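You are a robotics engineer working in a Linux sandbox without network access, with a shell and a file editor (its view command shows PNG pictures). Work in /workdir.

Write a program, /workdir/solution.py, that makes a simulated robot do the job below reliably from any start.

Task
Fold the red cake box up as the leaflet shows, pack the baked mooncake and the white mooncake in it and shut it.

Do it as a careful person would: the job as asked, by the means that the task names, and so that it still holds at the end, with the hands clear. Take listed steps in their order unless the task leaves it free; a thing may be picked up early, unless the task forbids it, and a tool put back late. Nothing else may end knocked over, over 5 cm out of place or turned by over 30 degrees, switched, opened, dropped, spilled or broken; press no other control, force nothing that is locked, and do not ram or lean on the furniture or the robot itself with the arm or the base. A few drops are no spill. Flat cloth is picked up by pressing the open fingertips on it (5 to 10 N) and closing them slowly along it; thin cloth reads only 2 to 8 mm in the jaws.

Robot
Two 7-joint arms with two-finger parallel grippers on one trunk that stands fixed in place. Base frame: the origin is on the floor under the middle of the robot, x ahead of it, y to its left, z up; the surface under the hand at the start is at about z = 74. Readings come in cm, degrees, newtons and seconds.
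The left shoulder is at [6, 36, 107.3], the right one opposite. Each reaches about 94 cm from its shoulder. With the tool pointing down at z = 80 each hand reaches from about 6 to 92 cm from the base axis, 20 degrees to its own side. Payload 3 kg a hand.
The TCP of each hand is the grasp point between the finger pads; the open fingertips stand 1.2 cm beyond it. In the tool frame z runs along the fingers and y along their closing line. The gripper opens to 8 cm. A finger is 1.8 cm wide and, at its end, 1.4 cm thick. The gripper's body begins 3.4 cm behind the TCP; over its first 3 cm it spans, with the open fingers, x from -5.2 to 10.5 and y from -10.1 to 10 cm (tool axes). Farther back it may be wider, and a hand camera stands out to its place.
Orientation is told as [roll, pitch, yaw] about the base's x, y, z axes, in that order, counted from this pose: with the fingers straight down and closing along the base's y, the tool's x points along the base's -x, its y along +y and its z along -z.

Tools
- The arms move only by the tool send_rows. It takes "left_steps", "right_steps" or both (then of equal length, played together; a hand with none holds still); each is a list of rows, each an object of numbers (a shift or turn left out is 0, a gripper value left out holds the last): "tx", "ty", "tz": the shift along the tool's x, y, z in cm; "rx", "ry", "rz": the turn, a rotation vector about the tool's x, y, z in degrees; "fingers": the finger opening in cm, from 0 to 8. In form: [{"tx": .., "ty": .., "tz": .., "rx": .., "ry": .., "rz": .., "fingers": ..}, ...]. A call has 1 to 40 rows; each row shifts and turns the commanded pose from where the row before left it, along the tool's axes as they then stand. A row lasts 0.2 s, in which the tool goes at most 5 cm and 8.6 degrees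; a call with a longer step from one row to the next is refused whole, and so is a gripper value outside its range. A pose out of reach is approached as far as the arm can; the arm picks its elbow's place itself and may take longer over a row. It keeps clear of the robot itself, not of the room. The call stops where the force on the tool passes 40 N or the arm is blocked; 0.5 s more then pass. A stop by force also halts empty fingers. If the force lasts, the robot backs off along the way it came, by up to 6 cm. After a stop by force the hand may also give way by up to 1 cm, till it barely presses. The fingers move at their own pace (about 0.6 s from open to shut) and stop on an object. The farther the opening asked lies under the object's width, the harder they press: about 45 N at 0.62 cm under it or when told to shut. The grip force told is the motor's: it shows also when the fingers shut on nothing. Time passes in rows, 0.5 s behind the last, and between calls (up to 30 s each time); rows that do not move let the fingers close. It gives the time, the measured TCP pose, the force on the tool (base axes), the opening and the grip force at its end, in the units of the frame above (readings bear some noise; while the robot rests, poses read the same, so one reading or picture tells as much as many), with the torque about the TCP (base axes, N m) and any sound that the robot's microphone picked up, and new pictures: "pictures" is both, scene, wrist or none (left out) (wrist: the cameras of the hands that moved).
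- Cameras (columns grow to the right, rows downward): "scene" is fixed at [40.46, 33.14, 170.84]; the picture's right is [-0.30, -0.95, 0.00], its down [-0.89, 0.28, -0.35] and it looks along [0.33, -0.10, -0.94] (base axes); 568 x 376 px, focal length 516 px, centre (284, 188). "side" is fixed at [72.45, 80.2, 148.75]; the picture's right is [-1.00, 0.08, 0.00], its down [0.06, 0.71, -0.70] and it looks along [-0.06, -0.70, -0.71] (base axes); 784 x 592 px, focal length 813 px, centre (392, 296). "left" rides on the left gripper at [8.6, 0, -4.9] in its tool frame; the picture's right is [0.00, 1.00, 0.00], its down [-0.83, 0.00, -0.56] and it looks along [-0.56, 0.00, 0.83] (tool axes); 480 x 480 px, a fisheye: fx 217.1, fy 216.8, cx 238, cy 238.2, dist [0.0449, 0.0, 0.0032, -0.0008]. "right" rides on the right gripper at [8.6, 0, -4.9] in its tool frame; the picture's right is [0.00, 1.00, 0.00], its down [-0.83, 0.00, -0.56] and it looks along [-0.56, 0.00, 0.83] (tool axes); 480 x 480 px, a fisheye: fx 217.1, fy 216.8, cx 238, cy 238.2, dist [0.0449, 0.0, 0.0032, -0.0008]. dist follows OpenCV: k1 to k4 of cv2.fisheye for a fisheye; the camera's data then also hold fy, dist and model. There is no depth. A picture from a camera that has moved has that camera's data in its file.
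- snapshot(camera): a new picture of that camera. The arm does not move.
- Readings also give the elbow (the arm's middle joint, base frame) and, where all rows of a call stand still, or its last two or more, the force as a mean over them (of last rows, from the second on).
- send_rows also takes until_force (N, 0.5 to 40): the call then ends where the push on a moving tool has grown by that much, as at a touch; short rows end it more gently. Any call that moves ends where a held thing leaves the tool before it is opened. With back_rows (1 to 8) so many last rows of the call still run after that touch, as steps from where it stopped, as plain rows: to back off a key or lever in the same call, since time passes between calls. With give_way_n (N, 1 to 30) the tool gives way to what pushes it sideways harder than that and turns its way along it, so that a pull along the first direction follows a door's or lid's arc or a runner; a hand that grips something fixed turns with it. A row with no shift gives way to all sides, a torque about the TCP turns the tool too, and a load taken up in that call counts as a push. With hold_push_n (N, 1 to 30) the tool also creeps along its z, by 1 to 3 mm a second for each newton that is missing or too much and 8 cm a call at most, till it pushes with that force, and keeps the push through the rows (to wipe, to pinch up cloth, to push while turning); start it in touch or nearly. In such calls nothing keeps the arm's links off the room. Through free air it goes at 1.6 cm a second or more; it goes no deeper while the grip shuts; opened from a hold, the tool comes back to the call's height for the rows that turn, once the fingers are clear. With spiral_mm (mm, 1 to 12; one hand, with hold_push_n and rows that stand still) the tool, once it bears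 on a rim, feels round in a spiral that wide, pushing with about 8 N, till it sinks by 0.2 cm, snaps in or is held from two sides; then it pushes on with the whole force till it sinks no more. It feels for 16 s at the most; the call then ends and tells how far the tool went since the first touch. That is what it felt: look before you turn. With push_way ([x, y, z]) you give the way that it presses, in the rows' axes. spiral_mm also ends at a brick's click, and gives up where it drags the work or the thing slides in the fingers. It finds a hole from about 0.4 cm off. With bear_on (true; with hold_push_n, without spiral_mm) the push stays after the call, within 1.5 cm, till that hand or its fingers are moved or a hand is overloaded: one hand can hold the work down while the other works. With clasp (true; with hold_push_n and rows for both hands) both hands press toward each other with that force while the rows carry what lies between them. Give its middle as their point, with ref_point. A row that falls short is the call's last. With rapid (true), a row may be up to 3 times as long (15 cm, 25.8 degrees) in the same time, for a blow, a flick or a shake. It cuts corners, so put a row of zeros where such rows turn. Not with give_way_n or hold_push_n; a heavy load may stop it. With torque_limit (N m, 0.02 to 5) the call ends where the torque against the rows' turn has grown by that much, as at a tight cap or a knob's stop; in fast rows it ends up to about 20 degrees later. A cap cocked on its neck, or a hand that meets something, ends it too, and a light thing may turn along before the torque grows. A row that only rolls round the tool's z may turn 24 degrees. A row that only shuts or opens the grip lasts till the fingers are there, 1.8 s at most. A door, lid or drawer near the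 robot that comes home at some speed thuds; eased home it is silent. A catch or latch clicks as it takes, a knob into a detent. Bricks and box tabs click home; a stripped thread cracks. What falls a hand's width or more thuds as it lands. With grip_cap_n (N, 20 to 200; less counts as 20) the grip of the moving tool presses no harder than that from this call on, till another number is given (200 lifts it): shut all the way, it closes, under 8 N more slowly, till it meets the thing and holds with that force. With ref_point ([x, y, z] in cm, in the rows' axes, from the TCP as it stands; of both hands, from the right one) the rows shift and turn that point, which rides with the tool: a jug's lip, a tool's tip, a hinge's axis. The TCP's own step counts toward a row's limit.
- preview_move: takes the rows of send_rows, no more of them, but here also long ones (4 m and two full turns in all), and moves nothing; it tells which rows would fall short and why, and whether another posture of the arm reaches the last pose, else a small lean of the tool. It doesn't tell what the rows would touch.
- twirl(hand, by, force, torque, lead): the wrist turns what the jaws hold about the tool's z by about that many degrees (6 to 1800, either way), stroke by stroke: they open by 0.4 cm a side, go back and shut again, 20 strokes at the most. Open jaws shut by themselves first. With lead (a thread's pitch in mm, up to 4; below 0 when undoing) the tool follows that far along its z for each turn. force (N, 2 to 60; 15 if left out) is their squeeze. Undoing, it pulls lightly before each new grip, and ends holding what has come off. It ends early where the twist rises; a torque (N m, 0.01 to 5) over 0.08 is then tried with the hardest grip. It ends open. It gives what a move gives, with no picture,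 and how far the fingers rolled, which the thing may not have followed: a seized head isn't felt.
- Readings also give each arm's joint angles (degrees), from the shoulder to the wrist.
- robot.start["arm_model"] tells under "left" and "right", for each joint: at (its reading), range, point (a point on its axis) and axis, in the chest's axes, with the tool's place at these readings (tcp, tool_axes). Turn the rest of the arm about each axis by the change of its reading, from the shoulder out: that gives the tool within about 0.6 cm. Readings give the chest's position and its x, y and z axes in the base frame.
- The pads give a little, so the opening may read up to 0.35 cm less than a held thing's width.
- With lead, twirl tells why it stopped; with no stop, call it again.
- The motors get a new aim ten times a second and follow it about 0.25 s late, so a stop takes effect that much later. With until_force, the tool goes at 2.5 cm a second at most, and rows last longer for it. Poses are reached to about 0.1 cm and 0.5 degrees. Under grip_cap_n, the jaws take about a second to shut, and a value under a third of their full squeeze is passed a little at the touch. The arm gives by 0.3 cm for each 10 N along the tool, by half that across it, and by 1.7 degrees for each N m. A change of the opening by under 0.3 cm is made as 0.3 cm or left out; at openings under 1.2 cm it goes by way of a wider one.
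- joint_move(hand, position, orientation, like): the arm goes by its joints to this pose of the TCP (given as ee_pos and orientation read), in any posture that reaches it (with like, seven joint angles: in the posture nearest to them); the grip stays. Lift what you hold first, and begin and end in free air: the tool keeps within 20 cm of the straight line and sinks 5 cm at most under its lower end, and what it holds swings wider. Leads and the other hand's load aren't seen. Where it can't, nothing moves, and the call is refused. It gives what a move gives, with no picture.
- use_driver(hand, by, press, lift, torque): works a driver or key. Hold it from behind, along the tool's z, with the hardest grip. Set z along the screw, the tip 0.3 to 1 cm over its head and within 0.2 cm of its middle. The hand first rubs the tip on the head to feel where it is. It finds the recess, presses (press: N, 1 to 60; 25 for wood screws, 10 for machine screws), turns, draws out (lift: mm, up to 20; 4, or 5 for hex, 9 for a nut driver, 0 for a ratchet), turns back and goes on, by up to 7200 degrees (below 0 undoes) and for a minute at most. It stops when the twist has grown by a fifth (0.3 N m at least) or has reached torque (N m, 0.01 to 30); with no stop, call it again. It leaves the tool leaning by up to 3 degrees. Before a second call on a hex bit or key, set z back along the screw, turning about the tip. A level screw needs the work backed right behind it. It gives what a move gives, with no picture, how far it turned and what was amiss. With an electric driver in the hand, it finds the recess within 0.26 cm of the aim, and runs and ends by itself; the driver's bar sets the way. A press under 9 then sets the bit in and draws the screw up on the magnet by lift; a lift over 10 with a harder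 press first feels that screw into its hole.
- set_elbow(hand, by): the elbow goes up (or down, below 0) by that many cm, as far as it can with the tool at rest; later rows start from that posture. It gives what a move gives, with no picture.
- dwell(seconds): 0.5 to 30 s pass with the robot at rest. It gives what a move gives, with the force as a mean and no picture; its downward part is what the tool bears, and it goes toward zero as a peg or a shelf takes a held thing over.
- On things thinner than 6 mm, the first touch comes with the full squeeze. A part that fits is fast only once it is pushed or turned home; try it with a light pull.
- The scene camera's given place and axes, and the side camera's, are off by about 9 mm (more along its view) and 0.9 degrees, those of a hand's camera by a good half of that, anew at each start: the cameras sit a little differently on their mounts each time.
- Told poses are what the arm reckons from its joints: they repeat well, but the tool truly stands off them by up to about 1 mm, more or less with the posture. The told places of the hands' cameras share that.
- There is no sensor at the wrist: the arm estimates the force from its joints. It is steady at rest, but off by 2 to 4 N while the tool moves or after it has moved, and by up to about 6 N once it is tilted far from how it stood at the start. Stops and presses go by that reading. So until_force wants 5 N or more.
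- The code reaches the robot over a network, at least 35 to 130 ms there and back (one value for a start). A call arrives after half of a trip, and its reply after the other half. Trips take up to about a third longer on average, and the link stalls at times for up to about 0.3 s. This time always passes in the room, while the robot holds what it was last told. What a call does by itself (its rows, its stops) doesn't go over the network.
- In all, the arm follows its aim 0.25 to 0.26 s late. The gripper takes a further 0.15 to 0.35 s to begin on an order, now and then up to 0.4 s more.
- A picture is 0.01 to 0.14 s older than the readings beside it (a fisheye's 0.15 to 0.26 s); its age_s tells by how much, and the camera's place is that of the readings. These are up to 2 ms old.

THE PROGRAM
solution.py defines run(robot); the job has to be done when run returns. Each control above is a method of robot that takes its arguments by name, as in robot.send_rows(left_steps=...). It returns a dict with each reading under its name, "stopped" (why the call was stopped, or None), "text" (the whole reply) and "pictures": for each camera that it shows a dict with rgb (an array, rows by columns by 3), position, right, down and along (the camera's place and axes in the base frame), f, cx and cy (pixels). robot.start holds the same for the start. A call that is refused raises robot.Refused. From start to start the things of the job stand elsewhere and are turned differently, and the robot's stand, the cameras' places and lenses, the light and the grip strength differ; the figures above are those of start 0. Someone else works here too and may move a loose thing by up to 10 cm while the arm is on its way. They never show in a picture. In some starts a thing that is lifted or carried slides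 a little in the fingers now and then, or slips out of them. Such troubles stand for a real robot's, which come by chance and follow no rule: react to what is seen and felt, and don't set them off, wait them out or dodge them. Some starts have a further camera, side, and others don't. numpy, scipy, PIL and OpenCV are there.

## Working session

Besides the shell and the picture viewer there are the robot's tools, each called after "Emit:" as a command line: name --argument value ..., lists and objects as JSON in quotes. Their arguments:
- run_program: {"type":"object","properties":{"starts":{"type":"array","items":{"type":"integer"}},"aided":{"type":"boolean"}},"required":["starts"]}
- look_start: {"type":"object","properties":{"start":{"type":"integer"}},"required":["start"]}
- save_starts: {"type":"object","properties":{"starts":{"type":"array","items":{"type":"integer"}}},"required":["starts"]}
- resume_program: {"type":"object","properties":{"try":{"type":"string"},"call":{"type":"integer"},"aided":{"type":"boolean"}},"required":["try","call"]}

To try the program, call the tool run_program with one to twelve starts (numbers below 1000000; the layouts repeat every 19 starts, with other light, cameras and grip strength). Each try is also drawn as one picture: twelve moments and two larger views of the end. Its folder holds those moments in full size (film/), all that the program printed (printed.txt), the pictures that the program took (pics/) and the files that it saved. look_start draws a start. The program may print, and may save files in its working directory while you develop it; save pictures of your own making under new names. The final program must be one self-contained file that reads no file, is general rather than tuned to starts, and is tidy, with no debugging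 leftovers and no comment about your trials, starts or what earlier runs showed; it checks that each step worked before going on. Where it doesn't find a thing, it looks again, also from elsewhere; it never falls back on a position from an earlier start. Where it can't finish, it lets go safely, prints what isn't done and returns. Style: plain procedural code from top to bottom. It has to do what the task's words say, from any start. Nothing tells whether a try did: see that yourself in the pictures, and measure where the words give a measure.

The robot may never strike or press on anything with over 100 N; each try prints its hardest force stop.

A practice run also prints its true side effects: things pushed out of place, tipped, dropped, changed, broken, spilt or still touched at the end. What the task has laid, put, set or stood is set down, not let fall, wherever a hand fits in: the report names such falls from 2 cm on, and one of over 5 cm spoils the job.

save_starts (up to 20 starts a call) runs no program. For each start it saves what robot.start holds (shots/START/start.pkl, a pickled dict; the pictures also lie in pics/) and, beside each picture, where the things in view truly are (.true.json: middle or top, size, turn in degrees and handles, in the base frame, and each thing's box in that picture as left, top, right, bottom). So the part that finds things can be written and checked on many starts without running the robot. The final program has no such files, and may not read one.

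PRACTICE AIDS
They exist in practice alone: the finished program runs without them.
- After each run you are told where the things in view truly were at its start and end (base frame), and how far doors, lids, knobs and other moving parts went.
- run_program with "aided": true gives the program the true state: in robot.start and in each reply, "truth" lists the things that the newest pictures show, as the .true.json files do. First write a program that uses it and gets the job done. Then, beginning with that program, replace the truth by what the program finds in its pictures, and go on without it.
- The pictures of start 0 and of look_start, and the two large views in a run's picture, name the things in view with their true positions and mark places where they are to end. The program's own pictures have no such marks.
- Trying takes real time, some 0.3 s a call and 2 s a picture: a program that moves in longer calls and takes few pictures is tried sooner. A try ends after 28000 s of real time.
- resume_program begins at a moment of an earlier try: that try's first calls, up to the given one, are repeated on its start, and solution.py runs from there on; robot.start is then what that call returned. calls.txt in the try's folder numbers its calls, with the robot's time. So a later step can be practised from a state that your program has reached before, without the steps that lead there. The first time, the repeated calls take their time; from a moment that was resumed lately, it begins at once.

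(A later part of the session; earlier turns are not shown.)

```bash
cd /workdir; cat s/a_head.py s/d_move.py s/e_look.py
```

```text
"""Folds the red cake box as its leaflet shows, packs the two mooncakes and shuts the lid.

Lengths are in cm and angles in degrees. The box's own frame has its origin in the middle of the floor panel,
u toward the front wall and v across. Flat panels get their first lift where they overhang the table's left edge.
"""
import cv2
import numpy as np
from scipy.optimize import least_squares
from scipy.spatial.transform import Rotation as Rot

Z = np.array([0.0, 0.0, 1.0])
DOWN = np.diag([-1.0, 1.0, -1.0])
HANDS = ('left', 'right')
SIGN = {'left': 1, 'right': -1}
OTHER = {'left': 'right', 'right': 'left'}
SHOULDER = {hand: np.array([6.0, 36.0 * SIGN[hand], 107.3]) for hand in HANDS}
TIP, FINGER_HALF, FINGER_THICK, HAND_LENGTH = 1.2, 0.87, 1.4, 21.0
BODY_CORNER = np.array([-5.1, 0.0, -4.55])
PAD, STIFFNESS = 0.35, 33.0

CARD, FLOOR_U, FLOOR_V, WALL, LID, SKIRT = 0.3, 6.65, 8.65, 4.82, 12.29, 3.95
EAR_U, WING_U, WING_V, FLAP_U = 6.32, -19.0, 8.2, -23.75
CAKES = ('baked', 'white')
CAKE_RADIUS, CAKE_HEIGHT, GRIP_RISE, BOARD = 2.7, 2.6, 0.55, 0.8


def both_sides(half):
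    return half + [(a, -b) for a, b in reversed(half)]


# Each panel: its parent, a point on its crease, the way it points when flat, and its outline on the flat blank.
PANELS = {
    'floor': (None, (0, 0), (1, 0), both_sides([(-6.65, 8.65), (6.65, 8.65)])),
    'front': ('floor', (6.65, 0), (1, 0), both_sides([(6.65, 8.65), (11.46, 8.65)])),
    'top': ('front', (11.46, 0), (1, 0), both_sides([(11.46, 8.3), (12.16, 8.3)])),
    'inner': ('top', (12.16, 0), (1, 0), both_sides([(12.16, 8.3), (16.7, 8.15), (16.7, 6.4), (17.0, 6.4),
                                                     (17.0, 3.2), (16.7, 3.2)])),
    'back': ('floor', (-6.65, 0), (-1, 0), both_sides([(-6.65, 8.5), (-11.46, 8.5)])),
    'lid': ('back', (-11.46, 0), (-1, 0), both_sides([(-11.46, 8.2), (-23.75, 8.2)])),
    'flap': ('lid', (-23.75, 0), (-1, 0), both_sides([(-23.75, 7.7), (-27.73, 6.6)])),
}
for sign in (1, -1):
    for name, parent, crease, way, shape in (
            ('side', 'floor', (0, 8.65), (0, 1), [(-6.32, 8.65), (-6.32, 13.44), (6.32, 13.44), (6.32, 8.65)]),
            ('front ear', ('side', sign), (6.32, 0), (1, 0),
             [(6.32, 8.95), (6.32, 13.25), (10.3, 13.25), (12.28, 12.3), (12.28, 8.95)]),
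            ('back ear', ('side', sign), (-6.32, 0), (-1, 0),
             [(-6.32, 8.95), (-6.32, 13.25), (-10.0, 13.25), (-11.83, 12.4), (-11.83, 8.95)]),
            ('wing', 'lid', (0, 8.2), (0, 1),
             [(-23.15, 8.2), (-21.6, 12.16), (-16.6, 12.16), (-14.6, 11.2), (-13.0, 9.8), (-11.9, 8.2)])):
        mirror = np.array([1, sign])
        PANELS[name, sign] = parent, crease * mirror, way * mirror, shape * mirror

SIDES, WINGS = [('side', 1), ('side', -1)], [('wing', 1), ('wing', -1)]
EARS = [(kind, side) for kind in ('front ear', 'back ear') for side in (1, -1)]
FRONT, BACK = ['front', 'top', 'inner'], ['back', 'lid', 'flap']
CREASES = SIDES + EARS + FRONT + BACK + WINGS

S = {}


class Trouble(Exception):
    pass


def unit(v):
    v = np.asarray(v, float)
    return v / np.linalg.norm(v)


def sin(deg):
    return np.sin(np.radians(deg))


def cos(deg):
    return np.cos(np.radians(deg))


def heading(deg):
    return np.array([cos(deg), sin(deg), 0.0])


def bearing(v):
    return np.degrees(np.arctan2(v[1], v[0]))


def wrap(deg):
    return (deg + 180) % 360 - 180


def rot(axis, deg):
    return Rot.from_rotvec(unit(axis) * np.radians(deg)).as_matrix()


def sweep(first, last, step):
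    """Evenly spaced values after the first, up to the last."""
    return np.linspace(first, last, int(np.ceil(abs(last - first) / step)) + 1)[1:]


# ---------------------------------------------------------------- moving

def measured(hand):
    turn = Rot.from_euler('xyz', S['reply'][hand + '_orientation'], degrees=True).as_matrix()
    return np.array(S['reply'][hand + '_ee_pos'], float), turn @ DOWN


def force(hand):
    return np.array(S['reply'][hand + '_wrist_force'], float)


def jaws(hand):
    return S['reply'][hand + '_grip_width'], S['reply'][hand + '_gripper_force']


def shifted(hand, shift):
    p, R = S['aim'][hand]
    return p + shift, R


def stance(camera, toward=None, lean=0.0):
    """Tool axes of a hand that points down, its camera to one side and its top leaning toward another."""
    x = unit(np.asarray(camera, float) * [1, 1, 0])
    upright = np.column_stack([x, np.cross(-Z, x), -Z])
    return upright if toward is None else rot(np.cross(Z, toward), lean) @ upright


def rows_for(hand, way, step, turn):
    """The rows that lead through these poses, each with the pose that it leaves."""
    p, R = S['aim'][hand]
    rows = []
    for q, Q, *width in way:
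        spin = Rot.from_matrix(R.T @ Q).as_rotvec()
        n = max(1, int(np.ceil(max(np.linalg.norm(q - p) / step, np.degrees(np.linalg.norm(spin)) / turn))))
        shift = (q - p) / n
        for _ in range(n):
            values = *R.T @ shift, *np.degrees(spin / n), *np.clip(width, 0, 8)
            p, R = p + shift, R @ Rot.from_rotvec(spin / n).as_matrix()
            rows.append((dict(zip(('tx', 'ty', 'tz', 'rx', 'ry', 'rz', 'fingers'), map(float, values))), p, R))
    return rows


def attempt(ways, step=4.5, turn=8.3, **options):
    """Runs each hand through its poses (position, axes[, opening]). Gives what ended that early, or None."""
    rows = {hand: rows_for(hand, way, step, turn) for hand, way in ways.items()}
    count = max(map(len, rows.values()))
    for mine in rows.values():
        mine += [({'tx': 0.0}, *mine[-1][1:])] * (count - len(mine))
    for first in range(0, count, 40):
        steps = {hand + '_steps': [row[0] for row in mine[first:first + 40]] for hand, mine in rows.items()}
        S['reply'] = S['robot'].send_rows(**steps, **options)
        S['clicks'] += (S['reply'].get('heard') or '').count('click')
        fault = S['reply']['stopped'] or ('out of reach' in S['reply']['text'] and 'a hand fell short') or None
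        if fault:
            S['aim'].update({hand: measured(hand) for hand in ways})
            return fault
        S['aim'].update({hand: mine[first:first + 40][-1][1:] for hand, mine in rows.items()})
    return None


def move(ways, **options):
    fault = attempt(ways, **options)
    if fault:
        raise Trouble(fault)


def go(hand, way, **options):
    move({hand: way}, **options)


def wrist_turn(hand, p, R):
    """The camera's bearing, how far that is from the middle of the wrist's range, and the tool's lean."""
    lean = Rot.align_vectors([R[:, 2]], [-Z])[0]
    middle = bearing(p - SHOULDER[hand]) + 180 - 45 * SIGN[hand]
    off = wrap(bearing(lean.inv().apply(R[:, 0])) - middle)
    return middle + off, off, lean.as_rotvec()


def stretch(hand, p, R):
    """How far the wrist is from the shoulder."""
    return np.linalg.norm(p - HAND_LENGTH * R[:, 2] - SHOULDER[hand])


def strain(hand, p, R):
    """How hard a pose is for the arm: 0 when easy, about 1 at its limits."""
    return max(abs(stretch(hand, p, R) - 58) / 21, abs(wrist_turn(hand, p, R)[1]) / 150)


def route(hand, q, Q, width, clear):
    """Up, across and down to a height over the table above the pose, with the wrist turning the way that it can."""
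    p, R = S['aim'][hand]
    low = max(q[2], S['table'] + clear)
    a, b = (np.array([*point[:2], max(p[2], low)]) for point in (p, q))
    (first, _, lean0), (last, _, lean1) = wrist_turn(hand, a, R), wrist_turn(hand, b, Q)
    way = [(a + (b - a) * t, t) for t in (0, *sweep(0, 1, 1 / (1 + abs(last - first) / 40 + np.linalg.norm(b - a) / 20)))]
    poses = []
    for point, t in way + [(np.array([*q[:2], low]), 1)]:
        upright = stance(heading(first + (last - first) * t))
        leans = [Rot.from_rotvec((lean0 + (lean1 - lean0) * t) * k / 5).as_matrix() @ upright for k in range(6)]
        poses.append((point, max(leans[::-1], key=lambda turn: min(stretch(hand, point, turn), 33)), width))
    return [poses[0][:2], *poses[1:]]


def twist(hand):
    """How far the upper arm or the forearm is rolled out of the plain posture."""
    return np.abs(S['reply'][hand + '_joint angles'])[[2, 4]].max()


def straighten(hand, p, R):
    """Brings the arm by its joints to a pose in free air, in its plain posture with the elbow up, if it can."""
    like = [-SIGN[hand] * bearing(p - SHOULDER[hand]), 0, 0, 135, 0, 55, SIGN[hand] * wrist_turn(hand, p, R)[1] - 45]
    turn = Rot.from_matrix(R @ DOWN).as_euler('xyz', degrees=True)
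    try:
        S['reply'] = S['robot'].joint_move(hand=hand, position=list(map(float, p)), like=list(map(float, like)),
                                           orientation=list(map(float, turn)))
        S['aim'][hand] = measured(hand)
    except S['robot'].Refused:
        pass


def travel(goals, clear=10.0):
    """Brings hands to their poses (position, axes, opening) over the things, feeling for the last of the way down."""
    high = clear > 25
    if len(goals) > 1 or high:
        attempt({hand: route(hand, *goal, clear)[:1] for hand, goal in goals.items()})
    for hand in sorted(goals, key=lambda h: -np.linalg.norm((goals[h][0] - S['aim'][OTHER[h]][0])[:2])):
        for tries_left in (2, 1, 0):
            if high and (twist(hand) > 75 or tries_left < 2):
                straighten(hand, *goals[hand][:2])
            way = route(hand, *goals[hand], clear)
            fault = attempt({hand: way + way[-1:] * 2})
            if not fault:
                break
            if S['reply']['stopped'] or not tries_left:
                raise Trouble(fault)
        S['aim'][hand] = measured(hand)
        if way[-1][0][2] > goals[hand][0][2] + 0.1 or not np.allclose(way[-1][1], goals[hand][1]):
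            go(hand, [goals[hand]], until_force=12)
        if high and twist(hand) > 30:
            straighten(hand, *goals[hand][:2])


def rest_pose(hand):
    """A place high up on the hand's own side, out of the other's way."""
    aside = max(SIGN[hand] * S['box']['y'] + 36, 40)
    return np.array([42, SIGN[hand] * aside, S['table'] + 35]), stance(SIGN[hand] * heading(90)), 8.0


def tip_corners(R, width):
    return np.array([[x * FINGER_HALF, y * (width / 2 + t), TIP]
                     for x in (-1, 1) for y in (-1, 1) for t in (0, FINGER_THICK)]) @ R.T


def tip_at(point, R, width):
    """The pose at which the middle of the fingertips' lowest edge is at the point."""
    corners = tip_corners(R, width)
    return point - corners[corners[:, 2] < corners[:, 2].min() + 0.02].mean(0), R, width


def hold(hand, point, R, width, newtons, clear=10.0):
    """Presses the open fingertips on the card at a point."""
    p = tip_at(point, R, width)[0]
    travel({hand: (p + 0.7 * Z, R, width)}, clear)
    idle = force(hand)[2]
    go(hand, [(p - newtons / STIFFNESS * Z, R)], step=0.4)
    for _ in range(2):
        missing = newtons - (force(hand)[2] - idle)
        if missing > 2.5:
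            go(hand, [shifted(hand, -min(missing, 12) / STIFFNESS * Z)])
    if force(hand)[2] - idle < newtons / 2:
        raise Trouble('the %s hand found no card to hold down' % hand)


def lift(hands, height=7.0):
    move({hand: [shifted(hand, 1.2 * Z)] for hand in hands}, step=0.6)
    move({hand: [shifted(hand, (height - 1.2) * Z)] for hand in hands})


def let_go(hand, width=3.6):
    p, R = measured(hand)
    attempt({hand: [(p, R)] + [(p, R, width)] * 4})
    go(hand, [(p - 4.5 * R[:, 2], R, width)], step=1.5)


def retreat():
    """Opens the jaws where they grip, draws both hands back and up, and rests them."""
    for hand in HANDS:
        p, R = measured(hand)
        width, grip = jaws(hand)
        attempt({hand: [(S['aim'][hand][0], R, min(width + 2.5, 8) if grip > 1 and width > 0.1 else width)] * 4})
        if p[2] < S['table'] + 20:
            back = -3 * R[:, 2] if p[2] > S['table'] + 1 else 3 * S['out']
            attempt({hand: [(p + back, R), (p + back + 6 * Z, R), (p + back + 9 * Z + 6 * SIGN[hand] * S['out'], R)]},
                    step=1.5)
    attempt({hand: route(hand, *rest_pose(hand), 35)[:1] for hand in HANDS})
    for hand in HANDS:
        straighten(hand, *rest_pose(hand)[:2])
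        attempt({hand: route(hand, *rest_pose(hand), 35)})


# ---------------------------------------------------------------- keeping track of the box

def axes():
    return heading(S['box']['yaw']), heading(S['box']['yaw'] + 90)


def at(a, b=0.0, z=0.0):
    u, v = axes()
    return np.array([S['box']['x'], S['box']['y'], S['table']]) + a * u + b * v + z * Z


def side_toward(way):
    return 1 if axes()[1] @ way > 0 else -1


def picture(camera):
    view = S['robot'].snapshot(camera=camera)['pictures'][camera]
    return {**view, **{key: np.array(view[key]) for key in ('position', 'right', 'down', 'along')}, 'camera': camera}


def overlook(height=28.0, swing=0.0):
    """Pictures from both hands, held side by side over the box."""
    points = model(S['box'])[1]
    middle = (points.min(0) + points.max(0)) / 2
    middle = np.array([*middle[:2], S['table'] + height]) - max(middle[0] - 54, 0) * S['along']
    travel({hand: (middle + (12 + abs(swing) / 30) * SIGN[hand] * S['out'],
                   stance(rot(Z, swing) @ S['out'] * SIGN[hand]), 8.0) for hand in HANDS}, height)
    return [picture(hand) for hand in HANDS]


def guesses():
    """The box as it should be folded now and, if that differs, as it was last seen to be folded."""
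    changed = any(abs(S['box'][name] - angle) > 10 for name, angle in S['folds'].items())
    return [S['box'], {**S['box'], **S['folds']}][:1 + changed]


def search():
    """Finds the box anew: with the scene camera, or else with the hands' cameras from a few places."""
    travel({hand: rest_pose(hand) for hand in HANDS}, 35)
    finds = []
    for camera, y in (('scene', 0), ('left', 20), ('right', -20), ('left', 0)):
        if camera in HANDS:
            travel({camera: (np.array([52, y, S['table'] + 42]), DOWN, 8.0), OTHER[camera]: rest_pose(OTHER[camera])}, 35)
        view = picture(camera)
        finds += [search_box(view, guess, (55, y)) for guess in guesses()]
        overlap, state = max(finds, key=lambda pair: pair[0])
        if overlap > 0.7:
            break
    if overlap < 0.55:
        raise Trouble('the box is not to be seen')
    S['box'] = state


def look(*creases):
    """Measures where the box stands and how far these creases are folded."""
    for height in (28, 31, 34):
        S['views'] = views = overlook(height)
        fits = [fit_box(views, rough_fit(views, guess, creases), creases) for guess in guesses()]
        state, share = fits[-1] if fits[-1][1] > fits[0][1] + 0.05 else fits[0]
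        if share > 0.5:
            moved = np.hypot(state['x'] - S['box']['x'], state['y'] - S['box']['y'])
            S['box'], S['folds'] = state, {name: state[name] for name in CREASES}
            if moved < 4:
                return
        else:
            search()
    raise Trouble('the box does not look as it should')


def survey():
    """Finds the blank, the table's left edge and the cakes, and how the hands' cameras sit on their mounts."""
    search()
    views = overlook(30, -70) + overlook(24, 70) + overlook()
    S['mounts'] = {}
    S['box'], share = fit_box(views, rough_fit(views[-2:], S['box']), cameras=HANDS, reaches=(2, 1.5, 0.8, 0.4, 0.4))
    edge = table_edge(views, 60, 160)
    if share < 0.5 or edge is None:
        raise Trouble('the pictures of the blank and the table do not agree')
    S['out'], S['edge'] = edge
    S['along'] = np.cross(S['out'], Z)
    travel({hand: rest_pose(hand) for hand in HANDS}, 35)
    scene = picture('scene')
    fit_box([scene, *views], S['box'], cameras=('scene',), reaches=(3, 2, 1.5, 0.8, 0.4))
    for cake in CAKES:
        S['cakes'][cake] = max((spot_cake(view, cake, at(0) + 25 * S['along'], 35) for view in (scene, *views)),
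                               key=lambda pair: pair[0])[1]
```

```bash
cd /workdir; cat s/h_pack.py
```

```text
# ---------------------------------------------------------------- packing

def reaching(hand, p):
    """The hand's most upright stance, its camera on the far side, in which the arm gets to that point."""
    outward = unit((p - SHOULDER[hand]) * [1, 1, 0])
    for lean in range(0, 43, 2):
        R = stance(outward, -outward, lean)
        if np.linalg.norm(p - HAND_LENGTH * R[:, 2] - 8.8 * R[:, 0] - SHOULDER[hand]) < 71.2:
            break
    return R, lean


def view_of(hand, p):
    """A picture from high over a point."""
    outward = unit((p - SHOULDER[hand]) * [1, 1, 0])
    place = np.array([*p[:2], S['table'] + 22]) - 14 * outward
    travel({hand: (place, stance(outward, -outward, 20), 7.5)}, 22)
    return picture(hand)


def find_cake(cake):
    """Where the cake is now, seen from above by the nearer hand, which stays there; and that hand."""
    guess = S['cakes'][cake]
    for wide in (False, True, True):
        if wide:
            travel({hand: rest_pose(hand) for hand in HANDS}, 35)
            guess = spot_cake(picture('scene'), cake, guess, 45)[1]
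        hand = min(HANDS, key=lambda h: reach(h, guess) - 0.7 * SIGN[h])
        travel({OTHER[hand]: rest_pose(OTHER[hand])}, 28)
        view = view_of(hand, guess)
        score, place = spot_cake(view, cake, guess, 14)
        if score > 0.5:
            S['cakes'][cake] = spot_cake(view, cake, place, 2, footing(view, place))[1]
            return hand
    raise Trouble('the %s mooncake is not to be seen' % cake)


def footing(view, place):
    """How high over the table a cake stands there: on its board, on the bare table or on the box's floor."""
    ring = np.array([[place[:2] + 3.9 * heading(angle)[:2] for angle in range(0, 360, 10)]])
    if inside_box(place):
        return CARD
    return 0.0 if is_wood(colours(view, ring)).mean() > 0.7 else BOARD


def inside_box(place):
    u, v = axes()
    return abs((place - at(0)) @ u) < 4 and abs((place - at(0)) @ v) < 6.3


def pinch(hand):
    """Shuts the jaws on a cake just firmly enough to carry it."""
    pose, width = S['aim'][hand], 5.22
    for _ in range(4):
        attempt({hand: [(*pose, width + 0.55)] * 6})
        attempt({hand: [(*pose, width)] * 6})
        if jaws(hand)[1] > 2.6:
            return
        width -= np.clip((3.8 - jaws(hand)[1]) / 27, 0.05, 0.13)
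    raise Trouble('the jaws did not meet the cake')


def pick(hand, cake):
    """Takes the cake a little above its middle, and gives the hand's lean."""
    for _ in range(3):
        place = S['cakes'][cake]
        R, lean = reaching(hand, place + GRIP_RISE * Z)
        p = place + GRIP_RISE * Z - PAD * R[:, 2]
        travel({hand: (p - 6 * R[:, 2], R, 7.6)}, 7)
        score, seen = spot_cake(picture(hand), cake, place, 11, place[2] - S['table'] - CAKE_HEIGHT / 2)
        if score < 0.45:
            break
        S['cakes'][cake] = seen
        if np.linalg.norm(seen - place) < 1.2:
            go(hand, [(p + seen - place - 4 * R[:, 2], R), (p + seen - place, R)], until_force=8)
            pinch(hand)
            return lean
    raise Trouble('the %s mooncake is not where it was' % cake)


def set_down(hand, slot, tilt):
    """Sets the held cake on its far edge, rolls it flat and lets go."""
    far = side_toward(S['along']) * axes()[1]
    R = stance(far, -far, min(tilt, 6))
    height = CAKE_HEIGHT / 2 + GRIP_RISE

    def rolled(angle):
        pads = slot + (CAKE_RADIUS * (1 - cos(angle)) + height * sin(angle)) * far
        return pads + (CAKE_RADIUS * sin(angle) + height * cos(angle)) * Z - PAD * R[:, 2], R

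    first = max(tilt - 6, 0)
    p = rolled(first)[0]
    go(hand, [shifted(hand, 1.5 * Z)], step=0.6)
    go(hand, route(hand, p, R, 0, 10)[:1], step=2)
    go(hand, [pose[:2] for pose in route(hand, p, R, 0, 10)], step=2.5, turn=5)
    go(hand, [(p + 0.5 * Z, R)], step=1)
    attempt({hand: [rolled(angle) for angle in (first, *sweep(first, 0, 4))]}, step=0.25)
    attempt({hand: [(*S['aim'][hand], 6.2)] * 5})
    go(hand, [(S['aim'][hand][0] + 8 * Z, R, 6.2)], step=1.5)


def pack(cake):
    hand = find_cake(cake)
    if not inside_box(S['cakes'][cake]):
        far = side_toward(S['along'])
        taken = [(place - at(0)) @ axes()[1] for place in S['packed'].values()]
        slot = at(-0.17, 3.6 * (-np.sign(taken[0]) if taken else -far), CARD)
        set_down(hand, slot, pick(hand, cake))
        S['cakes'][cake] = slot
        look()
        score, place = max((spot_cake(view, cake, at(0), 12, CARD) for view in S['views']), key=lambda pair: pair[0])
        if score < 0.4 or not inside_box(place):
            raise Trouble('the %s mooncake is not in the box' % cake)
        S['cakes'][cake] = place
    S['packed'][cake] = S['cakes'].pop(cake)


# ---------------------------------------------------------------- shutting

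def backer(back, lid, lean, distance):
    """The pose at which the corner of the hand's body bears on the lid's outside, that far from its hinge."""
    u = axes()[0]
    R = stance(-u, -u, lean)
    corner = lid_point(back, lid, distance) - CARD / 2 * (u * sin(back + lid) + Z * cos(back + lid))
    return corner - R @ BODY_CORNER, R


def backed(lid, lean=0.0):
    """As backer, with the fingers against the upright back wall as well."""
    overhang = -BODY_CORNER[0] - FINGER_HALF
    return backer(90, lid, lean, (overhang - 0.2 * cos(lean) + CARD / 2 * cos(lid + lean)) / sin(lid + lean))


def tucker(lid, flap, lean):
    """The pose at which the fingertips hold the flap at that angle to the lid."""
    u, slope = axes()[0], 90 - lid - flap
    gap = CARD / 2 + 2 * FINGER_HALF * max(0, sin(slope + 90 - lean))
    edge = lid_point(90, lid, LID) + 2.4 * (u * cos(slope) + Z * sin(slope)) + gap * (Z * cos(slope) - u * sin(slope))
    return edge_at(edge, u, lean)


def is_shut():
    return S['box']['back'] + S['box']['lid'] > 170


def shut():
    """The left hand swings the back wall and the lid over while the right holds the front and tucks the flap in."""
    if is_shut():
        return
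    hang_lid()
    u = axes()[0]
    stand_by('left')
    hold('right', at(7.32, 0, 4.67), stance(u, u, 30), 8, 15)
    first = min(S['box']['back'] + S['box']['lid'] / 2, 55) - 11
    beyond = (model(S['box'])[1] @ u).min() - 4.3 - backer(first, 0, 52, 6)[0] @ u
    come_in('left', backer(first, 0, 52, 6), beyond * u, 6)
    go('left', [backer(back, 3, np.interp(back, [40, 90], [52, 20]), 6) for back in sweep(first, 90, 5)], step=1.2)
    go('left', [backer(90, 18, 12, 6), backer(90, 28, 8, 5.8)], step=0.5)
    go('right', [edge_at(at(a, 0, z), u, lean) for a, z, lean in ((6.6, 5.1, 35), (6.9, 4.9, 42), (6.85, 4, 45))],
       step=0.4, turn=4)
    go('left', [backed(42), backed(52), backed(63, -3)], step=0.3)
    go('right', [edge_at(at(10, 0, 4.3), u, 45), edge_at(at(10, 0, 11.3), u, 48), tucker(63, 32, 48)], step=1.5)
    go('right', [tucker(63, flap, np.interp(flap, [60, 107], [48, 22])) for flap in (*sweep(32, 108, 4), 108, 108)],
       step=0.4, turn=4)
    for lid, flap in ((67, 108), (71, 106), (75, 103)):
        move({'left': [backed(lid, -6)], 'right': [tucker(lid, flap, 22)]}, step=0.3)
    go('right', [shifted('right', 2.5 * u + 0.5 * Z), shifted('right', 2.5 * u + 3.5 * Z), edge_at(at(3.8, 0, 9), u, 25)],
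       step=1)
    attempt({'right': [edge_at(at(3.8, 0, 5.6), u, 25)]}, step=0.3, until_force=14)
    go('right', [shifted('right', 0.8 * Z), shifted('right', 7 * Z + 3 * u)], step=0.8)
    go('left', [shifted('left', 3 * Z - 0.5 * u), shifted('left', 10 * Z - 8 * u)], step=1)
    S['box'].update(back=88, lid=92, flap=87)
    look(*BACK)
    if not is_shut():
        raise Trouble('the lid does not stay shut')


# ---------------------------------------------------------------- the job

# Each step: what it does, how, and the creases that may stand at any angle when it has gone wrong.
STEPS = (('finding the blank', survey, None),
         ('folding the sides up', fold_sides, SIDES + EARS),
         ('folding the ears in', fold_ears, SIDES + EARS),
         ('rolling the front wall over', roll_front, SIDES + ['front']),
         ("folding the lid's wings up", fold_wings, WINGS),
         ("folding the lid's flap up", fold_flap, ['flap']),
         ('raising the back wall', raise_back, BACK),
         ('packing the baked mooncake', lambda: pack('baked'), BACK),
         ('packing the white mooncake', lambda: pack('white'), BACK),
         ('shutting the lid', shut, BACK))


def carry_out(step, creases):
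    """Does a step, trying again from a new look after any trouble. Gives the last trouble if it never worked."""
    fault = None
    for _ in range(3):
        try:
            if fault and creases:
                look(*creases)
            step()
            return None
        except (Trouble, S['robot'].Refused) as trouble:
            fault = str(trouble)
            retreat()
    return fault


def run(robot):
    S.update(robot=robot, reply=robot.start, table=74.0, mounts={}, cakes={}, packed={}, clicks=0)
    S.update(out=heading(90), along=heading(0), edge=np.inf, folds={name: 0.0 for name in CREASES})
    S['aim'] = {hand: measured(hand) for hand in HANDS}
    S['box'] = {'x': 55.0, 'y': 0.0, 'yaw': 0.0, **S['folds']}
    for number, (_, step, creases) in enumerate(STEPS):
        fault = carry_out(step, creases)
        if fault:
            print('Not done: %s (%s).' % (', '.join(name for name, *_ in STEPS[number:]), fault))
            break
    else:
        print('The box is folded, packed and shut.')
    attempt({hand: route(hand, *rest_pose(hand), 35) for hand in HANDS})
```

```bash
cd /workdir; cat s/b_see.py s/c_find.py
```

```text
# ---------------------------------------------------------------- seeing

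def eye(view, mount=None):
    """The camera's place and axes, put right by the shift and turn that were found for its mount."""
    mount = S['mounts'].get(view['camera'], np.zeros(6)) if mount is None else mount
    axes = np.column_stack([view['right'], view['down'], view['along']])
    return view['position'] + axes @ mount[:3], axes @ Rot.from_rotvec(np.radians(mount[3:])).as_matrix()


def colours(view, places, height=0.0):
    """What the picture shows at a grid of places (x, y) at that height over the table. Black where it shows none."""
    origin, axes = eye(view)
    x, y, z = np.moveaxis((np.insert(places, 2, S['table'] + height, axis=-1) - origin) @ axes, -1, 0)
    radius = np.hypot(x, y) + 1e-9
    angle = np.arctan2(radius, z)
    if view.get('model') == 'fisheye':
        scale = angle * np.polyval([*view['dist'][::-1], 1], angle ** 2) / radius
        seen = angle < np.radians(60)
    else:
        scale, seen = 1 / np.maximum(z, 1e-6), z > 0
    column = np.where(seen, view['cx'] + view['f'] * scale * x, -9)
    row = view['cy'] + view.get('fy', view['f']) * scale * y
    picture = cv2.GaussianBlur(np.float32(view['rgb']), (0, 0), 0.7)
    return cv2.remap(picture, np.float32(column), np.float32(row), cv2.INTER_LINEAR)


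def grid(middle, half, step):
    ticks = np.arange(-half, half, step)
    return np.stack(np.meshgrid(middle[0] + ticks, middle[1] + ticks), -1)


def is_red(rgb):
    r, g, b = np.moveaxis(rgb, -1, 0)
    return (r > 25) & (g < 0.6 * r) & (b > 0.68 * g)


def is_wood(rgb):
    r, g, b = np.moveaxis(rgb, -1, 0)
    return (g > 0.65 * r) & (b < 0.78 * g) & (g < r) & (r > 50)


def rim(shape):
    """Points all round an outline, and the way it runs at each."""
    corners = np.insert(np.asarray(shape, float), 2, CARD / 2, axis=1)
    points, runs = [], []
    for a, b in zip(corners, np.roll(corners, -1, 0)):
        n = max(1, round(np.linalg.norm(b - a) / 0.4))
        points += [a + (b - a) * (i + 0.5) / n for i in range(n)]
        runs += [unit(b - a)] * n
    return corners, np.array(points), np.array(runs)


RIMS = {name: rim(panel[3]) for name, panel in PANELS.items()}


def model(state):
    """The box as it stands in this state: each panel's corners, and points on all rims with their runs and faces."""
    frames, corners, points, runs, faces = {}, [], [], [], []
    for name, (parent, crease, way, _) in PANELS.items():
        if parent is None:
            R, t = rot(Z, state['yaw']), np.array([state['x'], state['y'], S['table']])
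        else:
            pivot, turn = np.array([*crease, CARD / 2]), rot(np.cross([*way, 0], Z), state[name])
            R, t = frames[parent]
            R, t = R @ turn, t + R @ (pivot - turn @ pivot)
        frames[name] = R, t
        corners.append(RIMS[name][0] @ R.T + t)
        points.append(RIMS[name][1] @ R.T + t)
        runs.append(RIMS[name][2] @ R.T)
        faces.append(np.tile(R[:, 2], (len(points[-1]), 1)))
    return corners, np.vstack(points), np.vstack(runs), np.vstack(faces)


def shadow(origin, points):
    """Where the lines of sight through these points meet the table's plane."""
    return origin[:2] + (points[:, :2] - origin[:2]) * ((origin[2] - S['table']) / (origin[2] - points[:, 2:]))


def silhouette(origin, corners, places):
    """The box's shadow from that eye, drawn on a grid of places."""
    mask = np.zeros(places.shape[:2], np.uint8)
    step = places[0, 1, 0] - places[0, 0, 0]
    for panel in corners:
        polygon = np.int32((shadow(origin, panel) - places[0, 0]) / step * 16)
        cv2.fillPoly(mask, [polygon], 1, shift=4)
        cv2.polylines(mask, [polygon], True, 1, max(1, round(0.2 / step)), shift=4)
    return mask


def edge_marks(view, state, reach):
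    """Looks across the model's silhouette for the edge of the red card, as far as reach to each side."""
    origin, axes = eye(view)
    corners, points, runs, faces = model(state)
    flat = shadow(origin, points)
    normals = (shadow(origin, points + 0.1 * runs) - flat) @ [[0, 1], [-1, 0]]
    normals /= np.linalg.norm(normals, axis=1, keepdims=True) + 1e-9
    places = grid(flat.mean(0), 40, 0.1)
    mask = silhouette(origin, corners, places)

    def covered(shift):
        cell = np.clip(np.int32(np.round((flat + shift * normals - places[0, 0]) / 0.1)), 0, len(mask) - 1)
        return mask[cell[:, 1], cell[:, 0]] > 0

    outward = (covered(-0.35) & covered(-0.7) & ~covered(0.35) & ~covered(0.7)).astype(float)
    outward -= covered(0.35) & covered(0.7) & ~covered(-0.35) & ~covered(-0.7)
    index = np.flatnonzero(outward)
    flat, normals = flat[index], normals[index] * outward[index, None]
    thickness = np.abs(np.sum((shadow(origin, points[index] + CARD / 2 * faces[index]) - flat) * normals, 1))
    offsets = np.arange(-reach - 0.5, reach + 0.51, 0.1)
    rgb = colours(view, flat[:, None] + (thickness[:, None] + offsets)[..., None] * normals[:, None])
    redness, red = rgb @ [1, -2, 1], is_red(rgb)
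    fall = (redness[:, :-2] - redness[:, 2:])[:, 3:-3]
    score = (fall * (red[:, :-8] & ~red[:, 8:] & (rgb[:, 8:].sum(-1) > 0)))[:, 1:-1]
    best = np.argmax(score, 1) + 1
    a, b, c = (fall[np.arange(len(fall)), best + k] for k in (-1, 0, 1))
    found = offsets[best + 4] + 0.1 * np.clip((c - a) / np.maximum(4 * b - 2 * a - 2 * c, 1e-6), -1, 1)
    good = score.max(1) > 4
    rays = (np.insert(flat + found[:, None] * normals, 2, S['table'], axis=1) - origin) @ axes
    return index[good], normals[good], rays[good], np.sum(rgb.sum(-1).min(1) > 0)


def fit_box(views, state, free=(), cameras=(), reaches=(1.5, 0.8, 0.4, 0.4)):
    """Fits the box's place, its creases and the named cameras' mounts to the pictures. The free creases may be far off.

    Gives the new state and the share of the silhouette that agrees with it in the worst picture."""
    keys = ['x', 'y', 'yaw', *CREASES]
    expected = np.array([state[name] for name in CREASES])
    trust = np.array([1 if cameras else 0.002 if name in free else 0.012 for name in CREASES])

    def unpack(values):
        return dict(zip(keys, values)), dict(zip(cameras, values[len(keys):].reshape(-1, 6)))

    def misses(values):
        guess, mounts = unpack(values)
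        points, result = model(guess)[1], []
        for view, (index, normals, rays, _) in zip(views, marks):
            origin, axes = eye(view, mounts.get(view['camera']))
            result.append(np.sum((shadow(origin, points[index]) - shadow(origin, origin + rays @ axes.T)) * normals, 1))
        return result

    def errors(values):
        softened = reach / 4 * np.arctan(np.concatenate(misses(values)) / (reach / 4))
        return np.concatenate([softened, trust * (values[3:len(keys)] - expected), 0.1 * values[len(keys):]])

    values = np.concatenate([[state[k] for k in keys]] + [S['mounts'].get(c, np.zeros(6)) for c in cameras])
    for reach in reaches:
        marks = [edge_marks(view, state, reach) for view in views]
        values = least_squares(errors, values, x_scale='jac', max_nfev=12).x
        state, mounts = unpack(values)
        S['mounts'].update(mounts)
    return state, min(np.sum(np.abs(m) < 0.3) / max(mark[3], 60) for m, mark in zip(misses(values), marks))


def search_box(view, state, middle):
    """The place and turn in which the box, folded as in this state, best covers a red patch of the picture."""
    origin = eye(view)[0]
    places = grid(middle, 55, 0.5)
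    red = cv2.morphologyEx(np.uint8(is_red(colours(view, places))), cv2.MORPH_OPEN, np.ones((3, 3)))
    count, labels, stats, _ = cv2.connectedComponentsWithStats(red * (places @ S['out'][:2] < S['edge'] + 25))
    best = 0, state
    for label in [k for k in range(1, count) if 120 < stats[k, cv2.CC_STAT_AREA] / 4 < 1600]:
        patch = labels == label
        centre = places[patch].mean(0)
        for yaw in range(-180, 180, 5):
            guess = {**state, 'x': centre[0], 'y': centre[1], 'yaw': yaw}
            for _ in range(3):
                mask = silhouette(origin, model(guess)[0], places) > 0
                overlap = np.sum(mask & patch) / np.sum(mask | patch)
                best = max(best, (overlap, dict(guess)), key=lambda pair: pair[0])
                if mask.any():
                    guess['x'], guess['y'] = [guess['x'], guess['y']] + centre - places[mask].mean(0)
    return best


def rough_fit(views, state, free=()):
    """Shifts, turns and folds the model step by step till its silhouettes cover the red in the pictures."""
    places = grid(model(state)[1].mean(0), 40, 0.4)
    targets = [(eye(view)[0], colours(view, places)) for view in views]
    targets = [(origin, is_red(rgb), rgb.sum(-1) > 0) for origin, rgb in targets]

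    def misfit(guess):
        corners = model(guess)[0]
        wrong = sum(np.sum(((silhouette(origin, corners, places) > 0) != red) & seen) for origin, red, seen in targets)
        return wrong + 0.3 * sum(abs(guess[name] - state[name]) for name in free)

    best = state
    for size in (4, 2, 1, 0.5):
        for key, step in (('x', size), ('y', size), ('yaw', 2 * size)) * 2:
            best = min(({**best, key: best[key] + k * step} for k in (0, -1, 1)), key=misfit)
        for name in free if size < 2 else ():
            best = min(({**best, name: angle} for angle in (best[name], *range(-30, 121, 10))), key=misfit)
    return best


def table_edge(views, first, last):
    """The longest straight edge of the table that faces between these bearings: its outward normal and offset."""
    points, outs = [], []
    for view in views:
        places = grid(view['position'], 60, 0.25)
        rgb = colours(view, places)
        wood = cv2.GaussianBlur(np.float32(is_wood(rgb)), (0, 0), 2.5)
        hidden = cv2.dilate(np.uint8((rgb.sum(-1) == 0) | (is_red(rgb) & (rgb[..., 0] > 90))), np.ones((7, 7)))
        border = (np.abs(wood - 0.5) < 0.1) & (hidden == 0)
        slope = np.stack(np.gradient(wood)[::-1], -1)[border]
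        points.append(places[border])
        outs.append(np.degrees(np.arctan2(-slope[:, 1], -slope[:, 0])))
    points, outs = np.vstack(points), np.concatenate(outs)
    best = np.zeros((0, 2)), first
    for facing in np.arange(first, last, 0.5):
        alike = points[np.abs(wrap(outs - facing)) < 15]
        offsets = alike @ heading(facing)[:2]
        counts, ticks = np.histogram(offsets, np.arange(-150, 150, 0.25))
        peak = ticks[np.argmax(np.convolve(counts, [1, 1, 1, 1], 'same'))]
        best = max(best, (alike[np.abs(offsets - peak) < 0.6], facing), key=lambda pair: len(pair[0]))
    if len(best[0]) < 80:
        return None
    normal = np.append(np.linalg.svd(best[0] - best[0].mean(0), full_matrices=False)[2][1], 0)
    normal *= np.sign(normal @ heading(best[1]))
    return normal, np.median(best[0] @ normal[:2])


def looks_like(cake, rgb):
    r, g, b = np.moveaxis(rgb, -1, 0)
    if cake == 'white':
        return (b > 0.76 * r) & (g > 0.85 * r) & (b < 1.12 * r) & (r > 70)
    return (g > 0.38 * r) & (g < 0.69 * r) & (b < 0.62 * g) & (r > 40)


def spot_cake(view, cake, middle, half, foot=BOARD):
    """How clearly a round patch of that cake's colour and size stands out near the middle, and where."""
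    places = grid(middle, half + 5, 0.2)
    rgb = colours(view, places, foot + CAKE_HEIGHT / 2)
    patch = np.float32(looks_like(cake, rgb))
    radius = np.linalg.norm(grid((0, 0), 4.7, 0.2) + 0.1, axis=-1)
    disc, ring = np.float32(radius < CAKE_RADIUS - 0.2), np.float32((radius > CAKE_RADIUS + 0.7) & (radius < 4.6))
    score = cv2.filter2D(patch, -1, disc / disc.sum() - ring / ring.sum())
    score[(places @ S['out'][:2] > S['edge']) | (np.linalg.norm(places - middle[:2], axis=-1) > half)] = 0
    centre = places[np.unravel_index(np.argmax(score), score.shape)]
    for _ in range(3):
        near = (patch > 0) & (np.linalg.norm(places - centre, axis=-1) < CAKE_RADIUS + 0.8)
        centre = places[near].mean(0) if near.any() else centre
    return score.max(), np.array([*centre, S['table'] + foot + CAKE_HEIGHT / 2])
```

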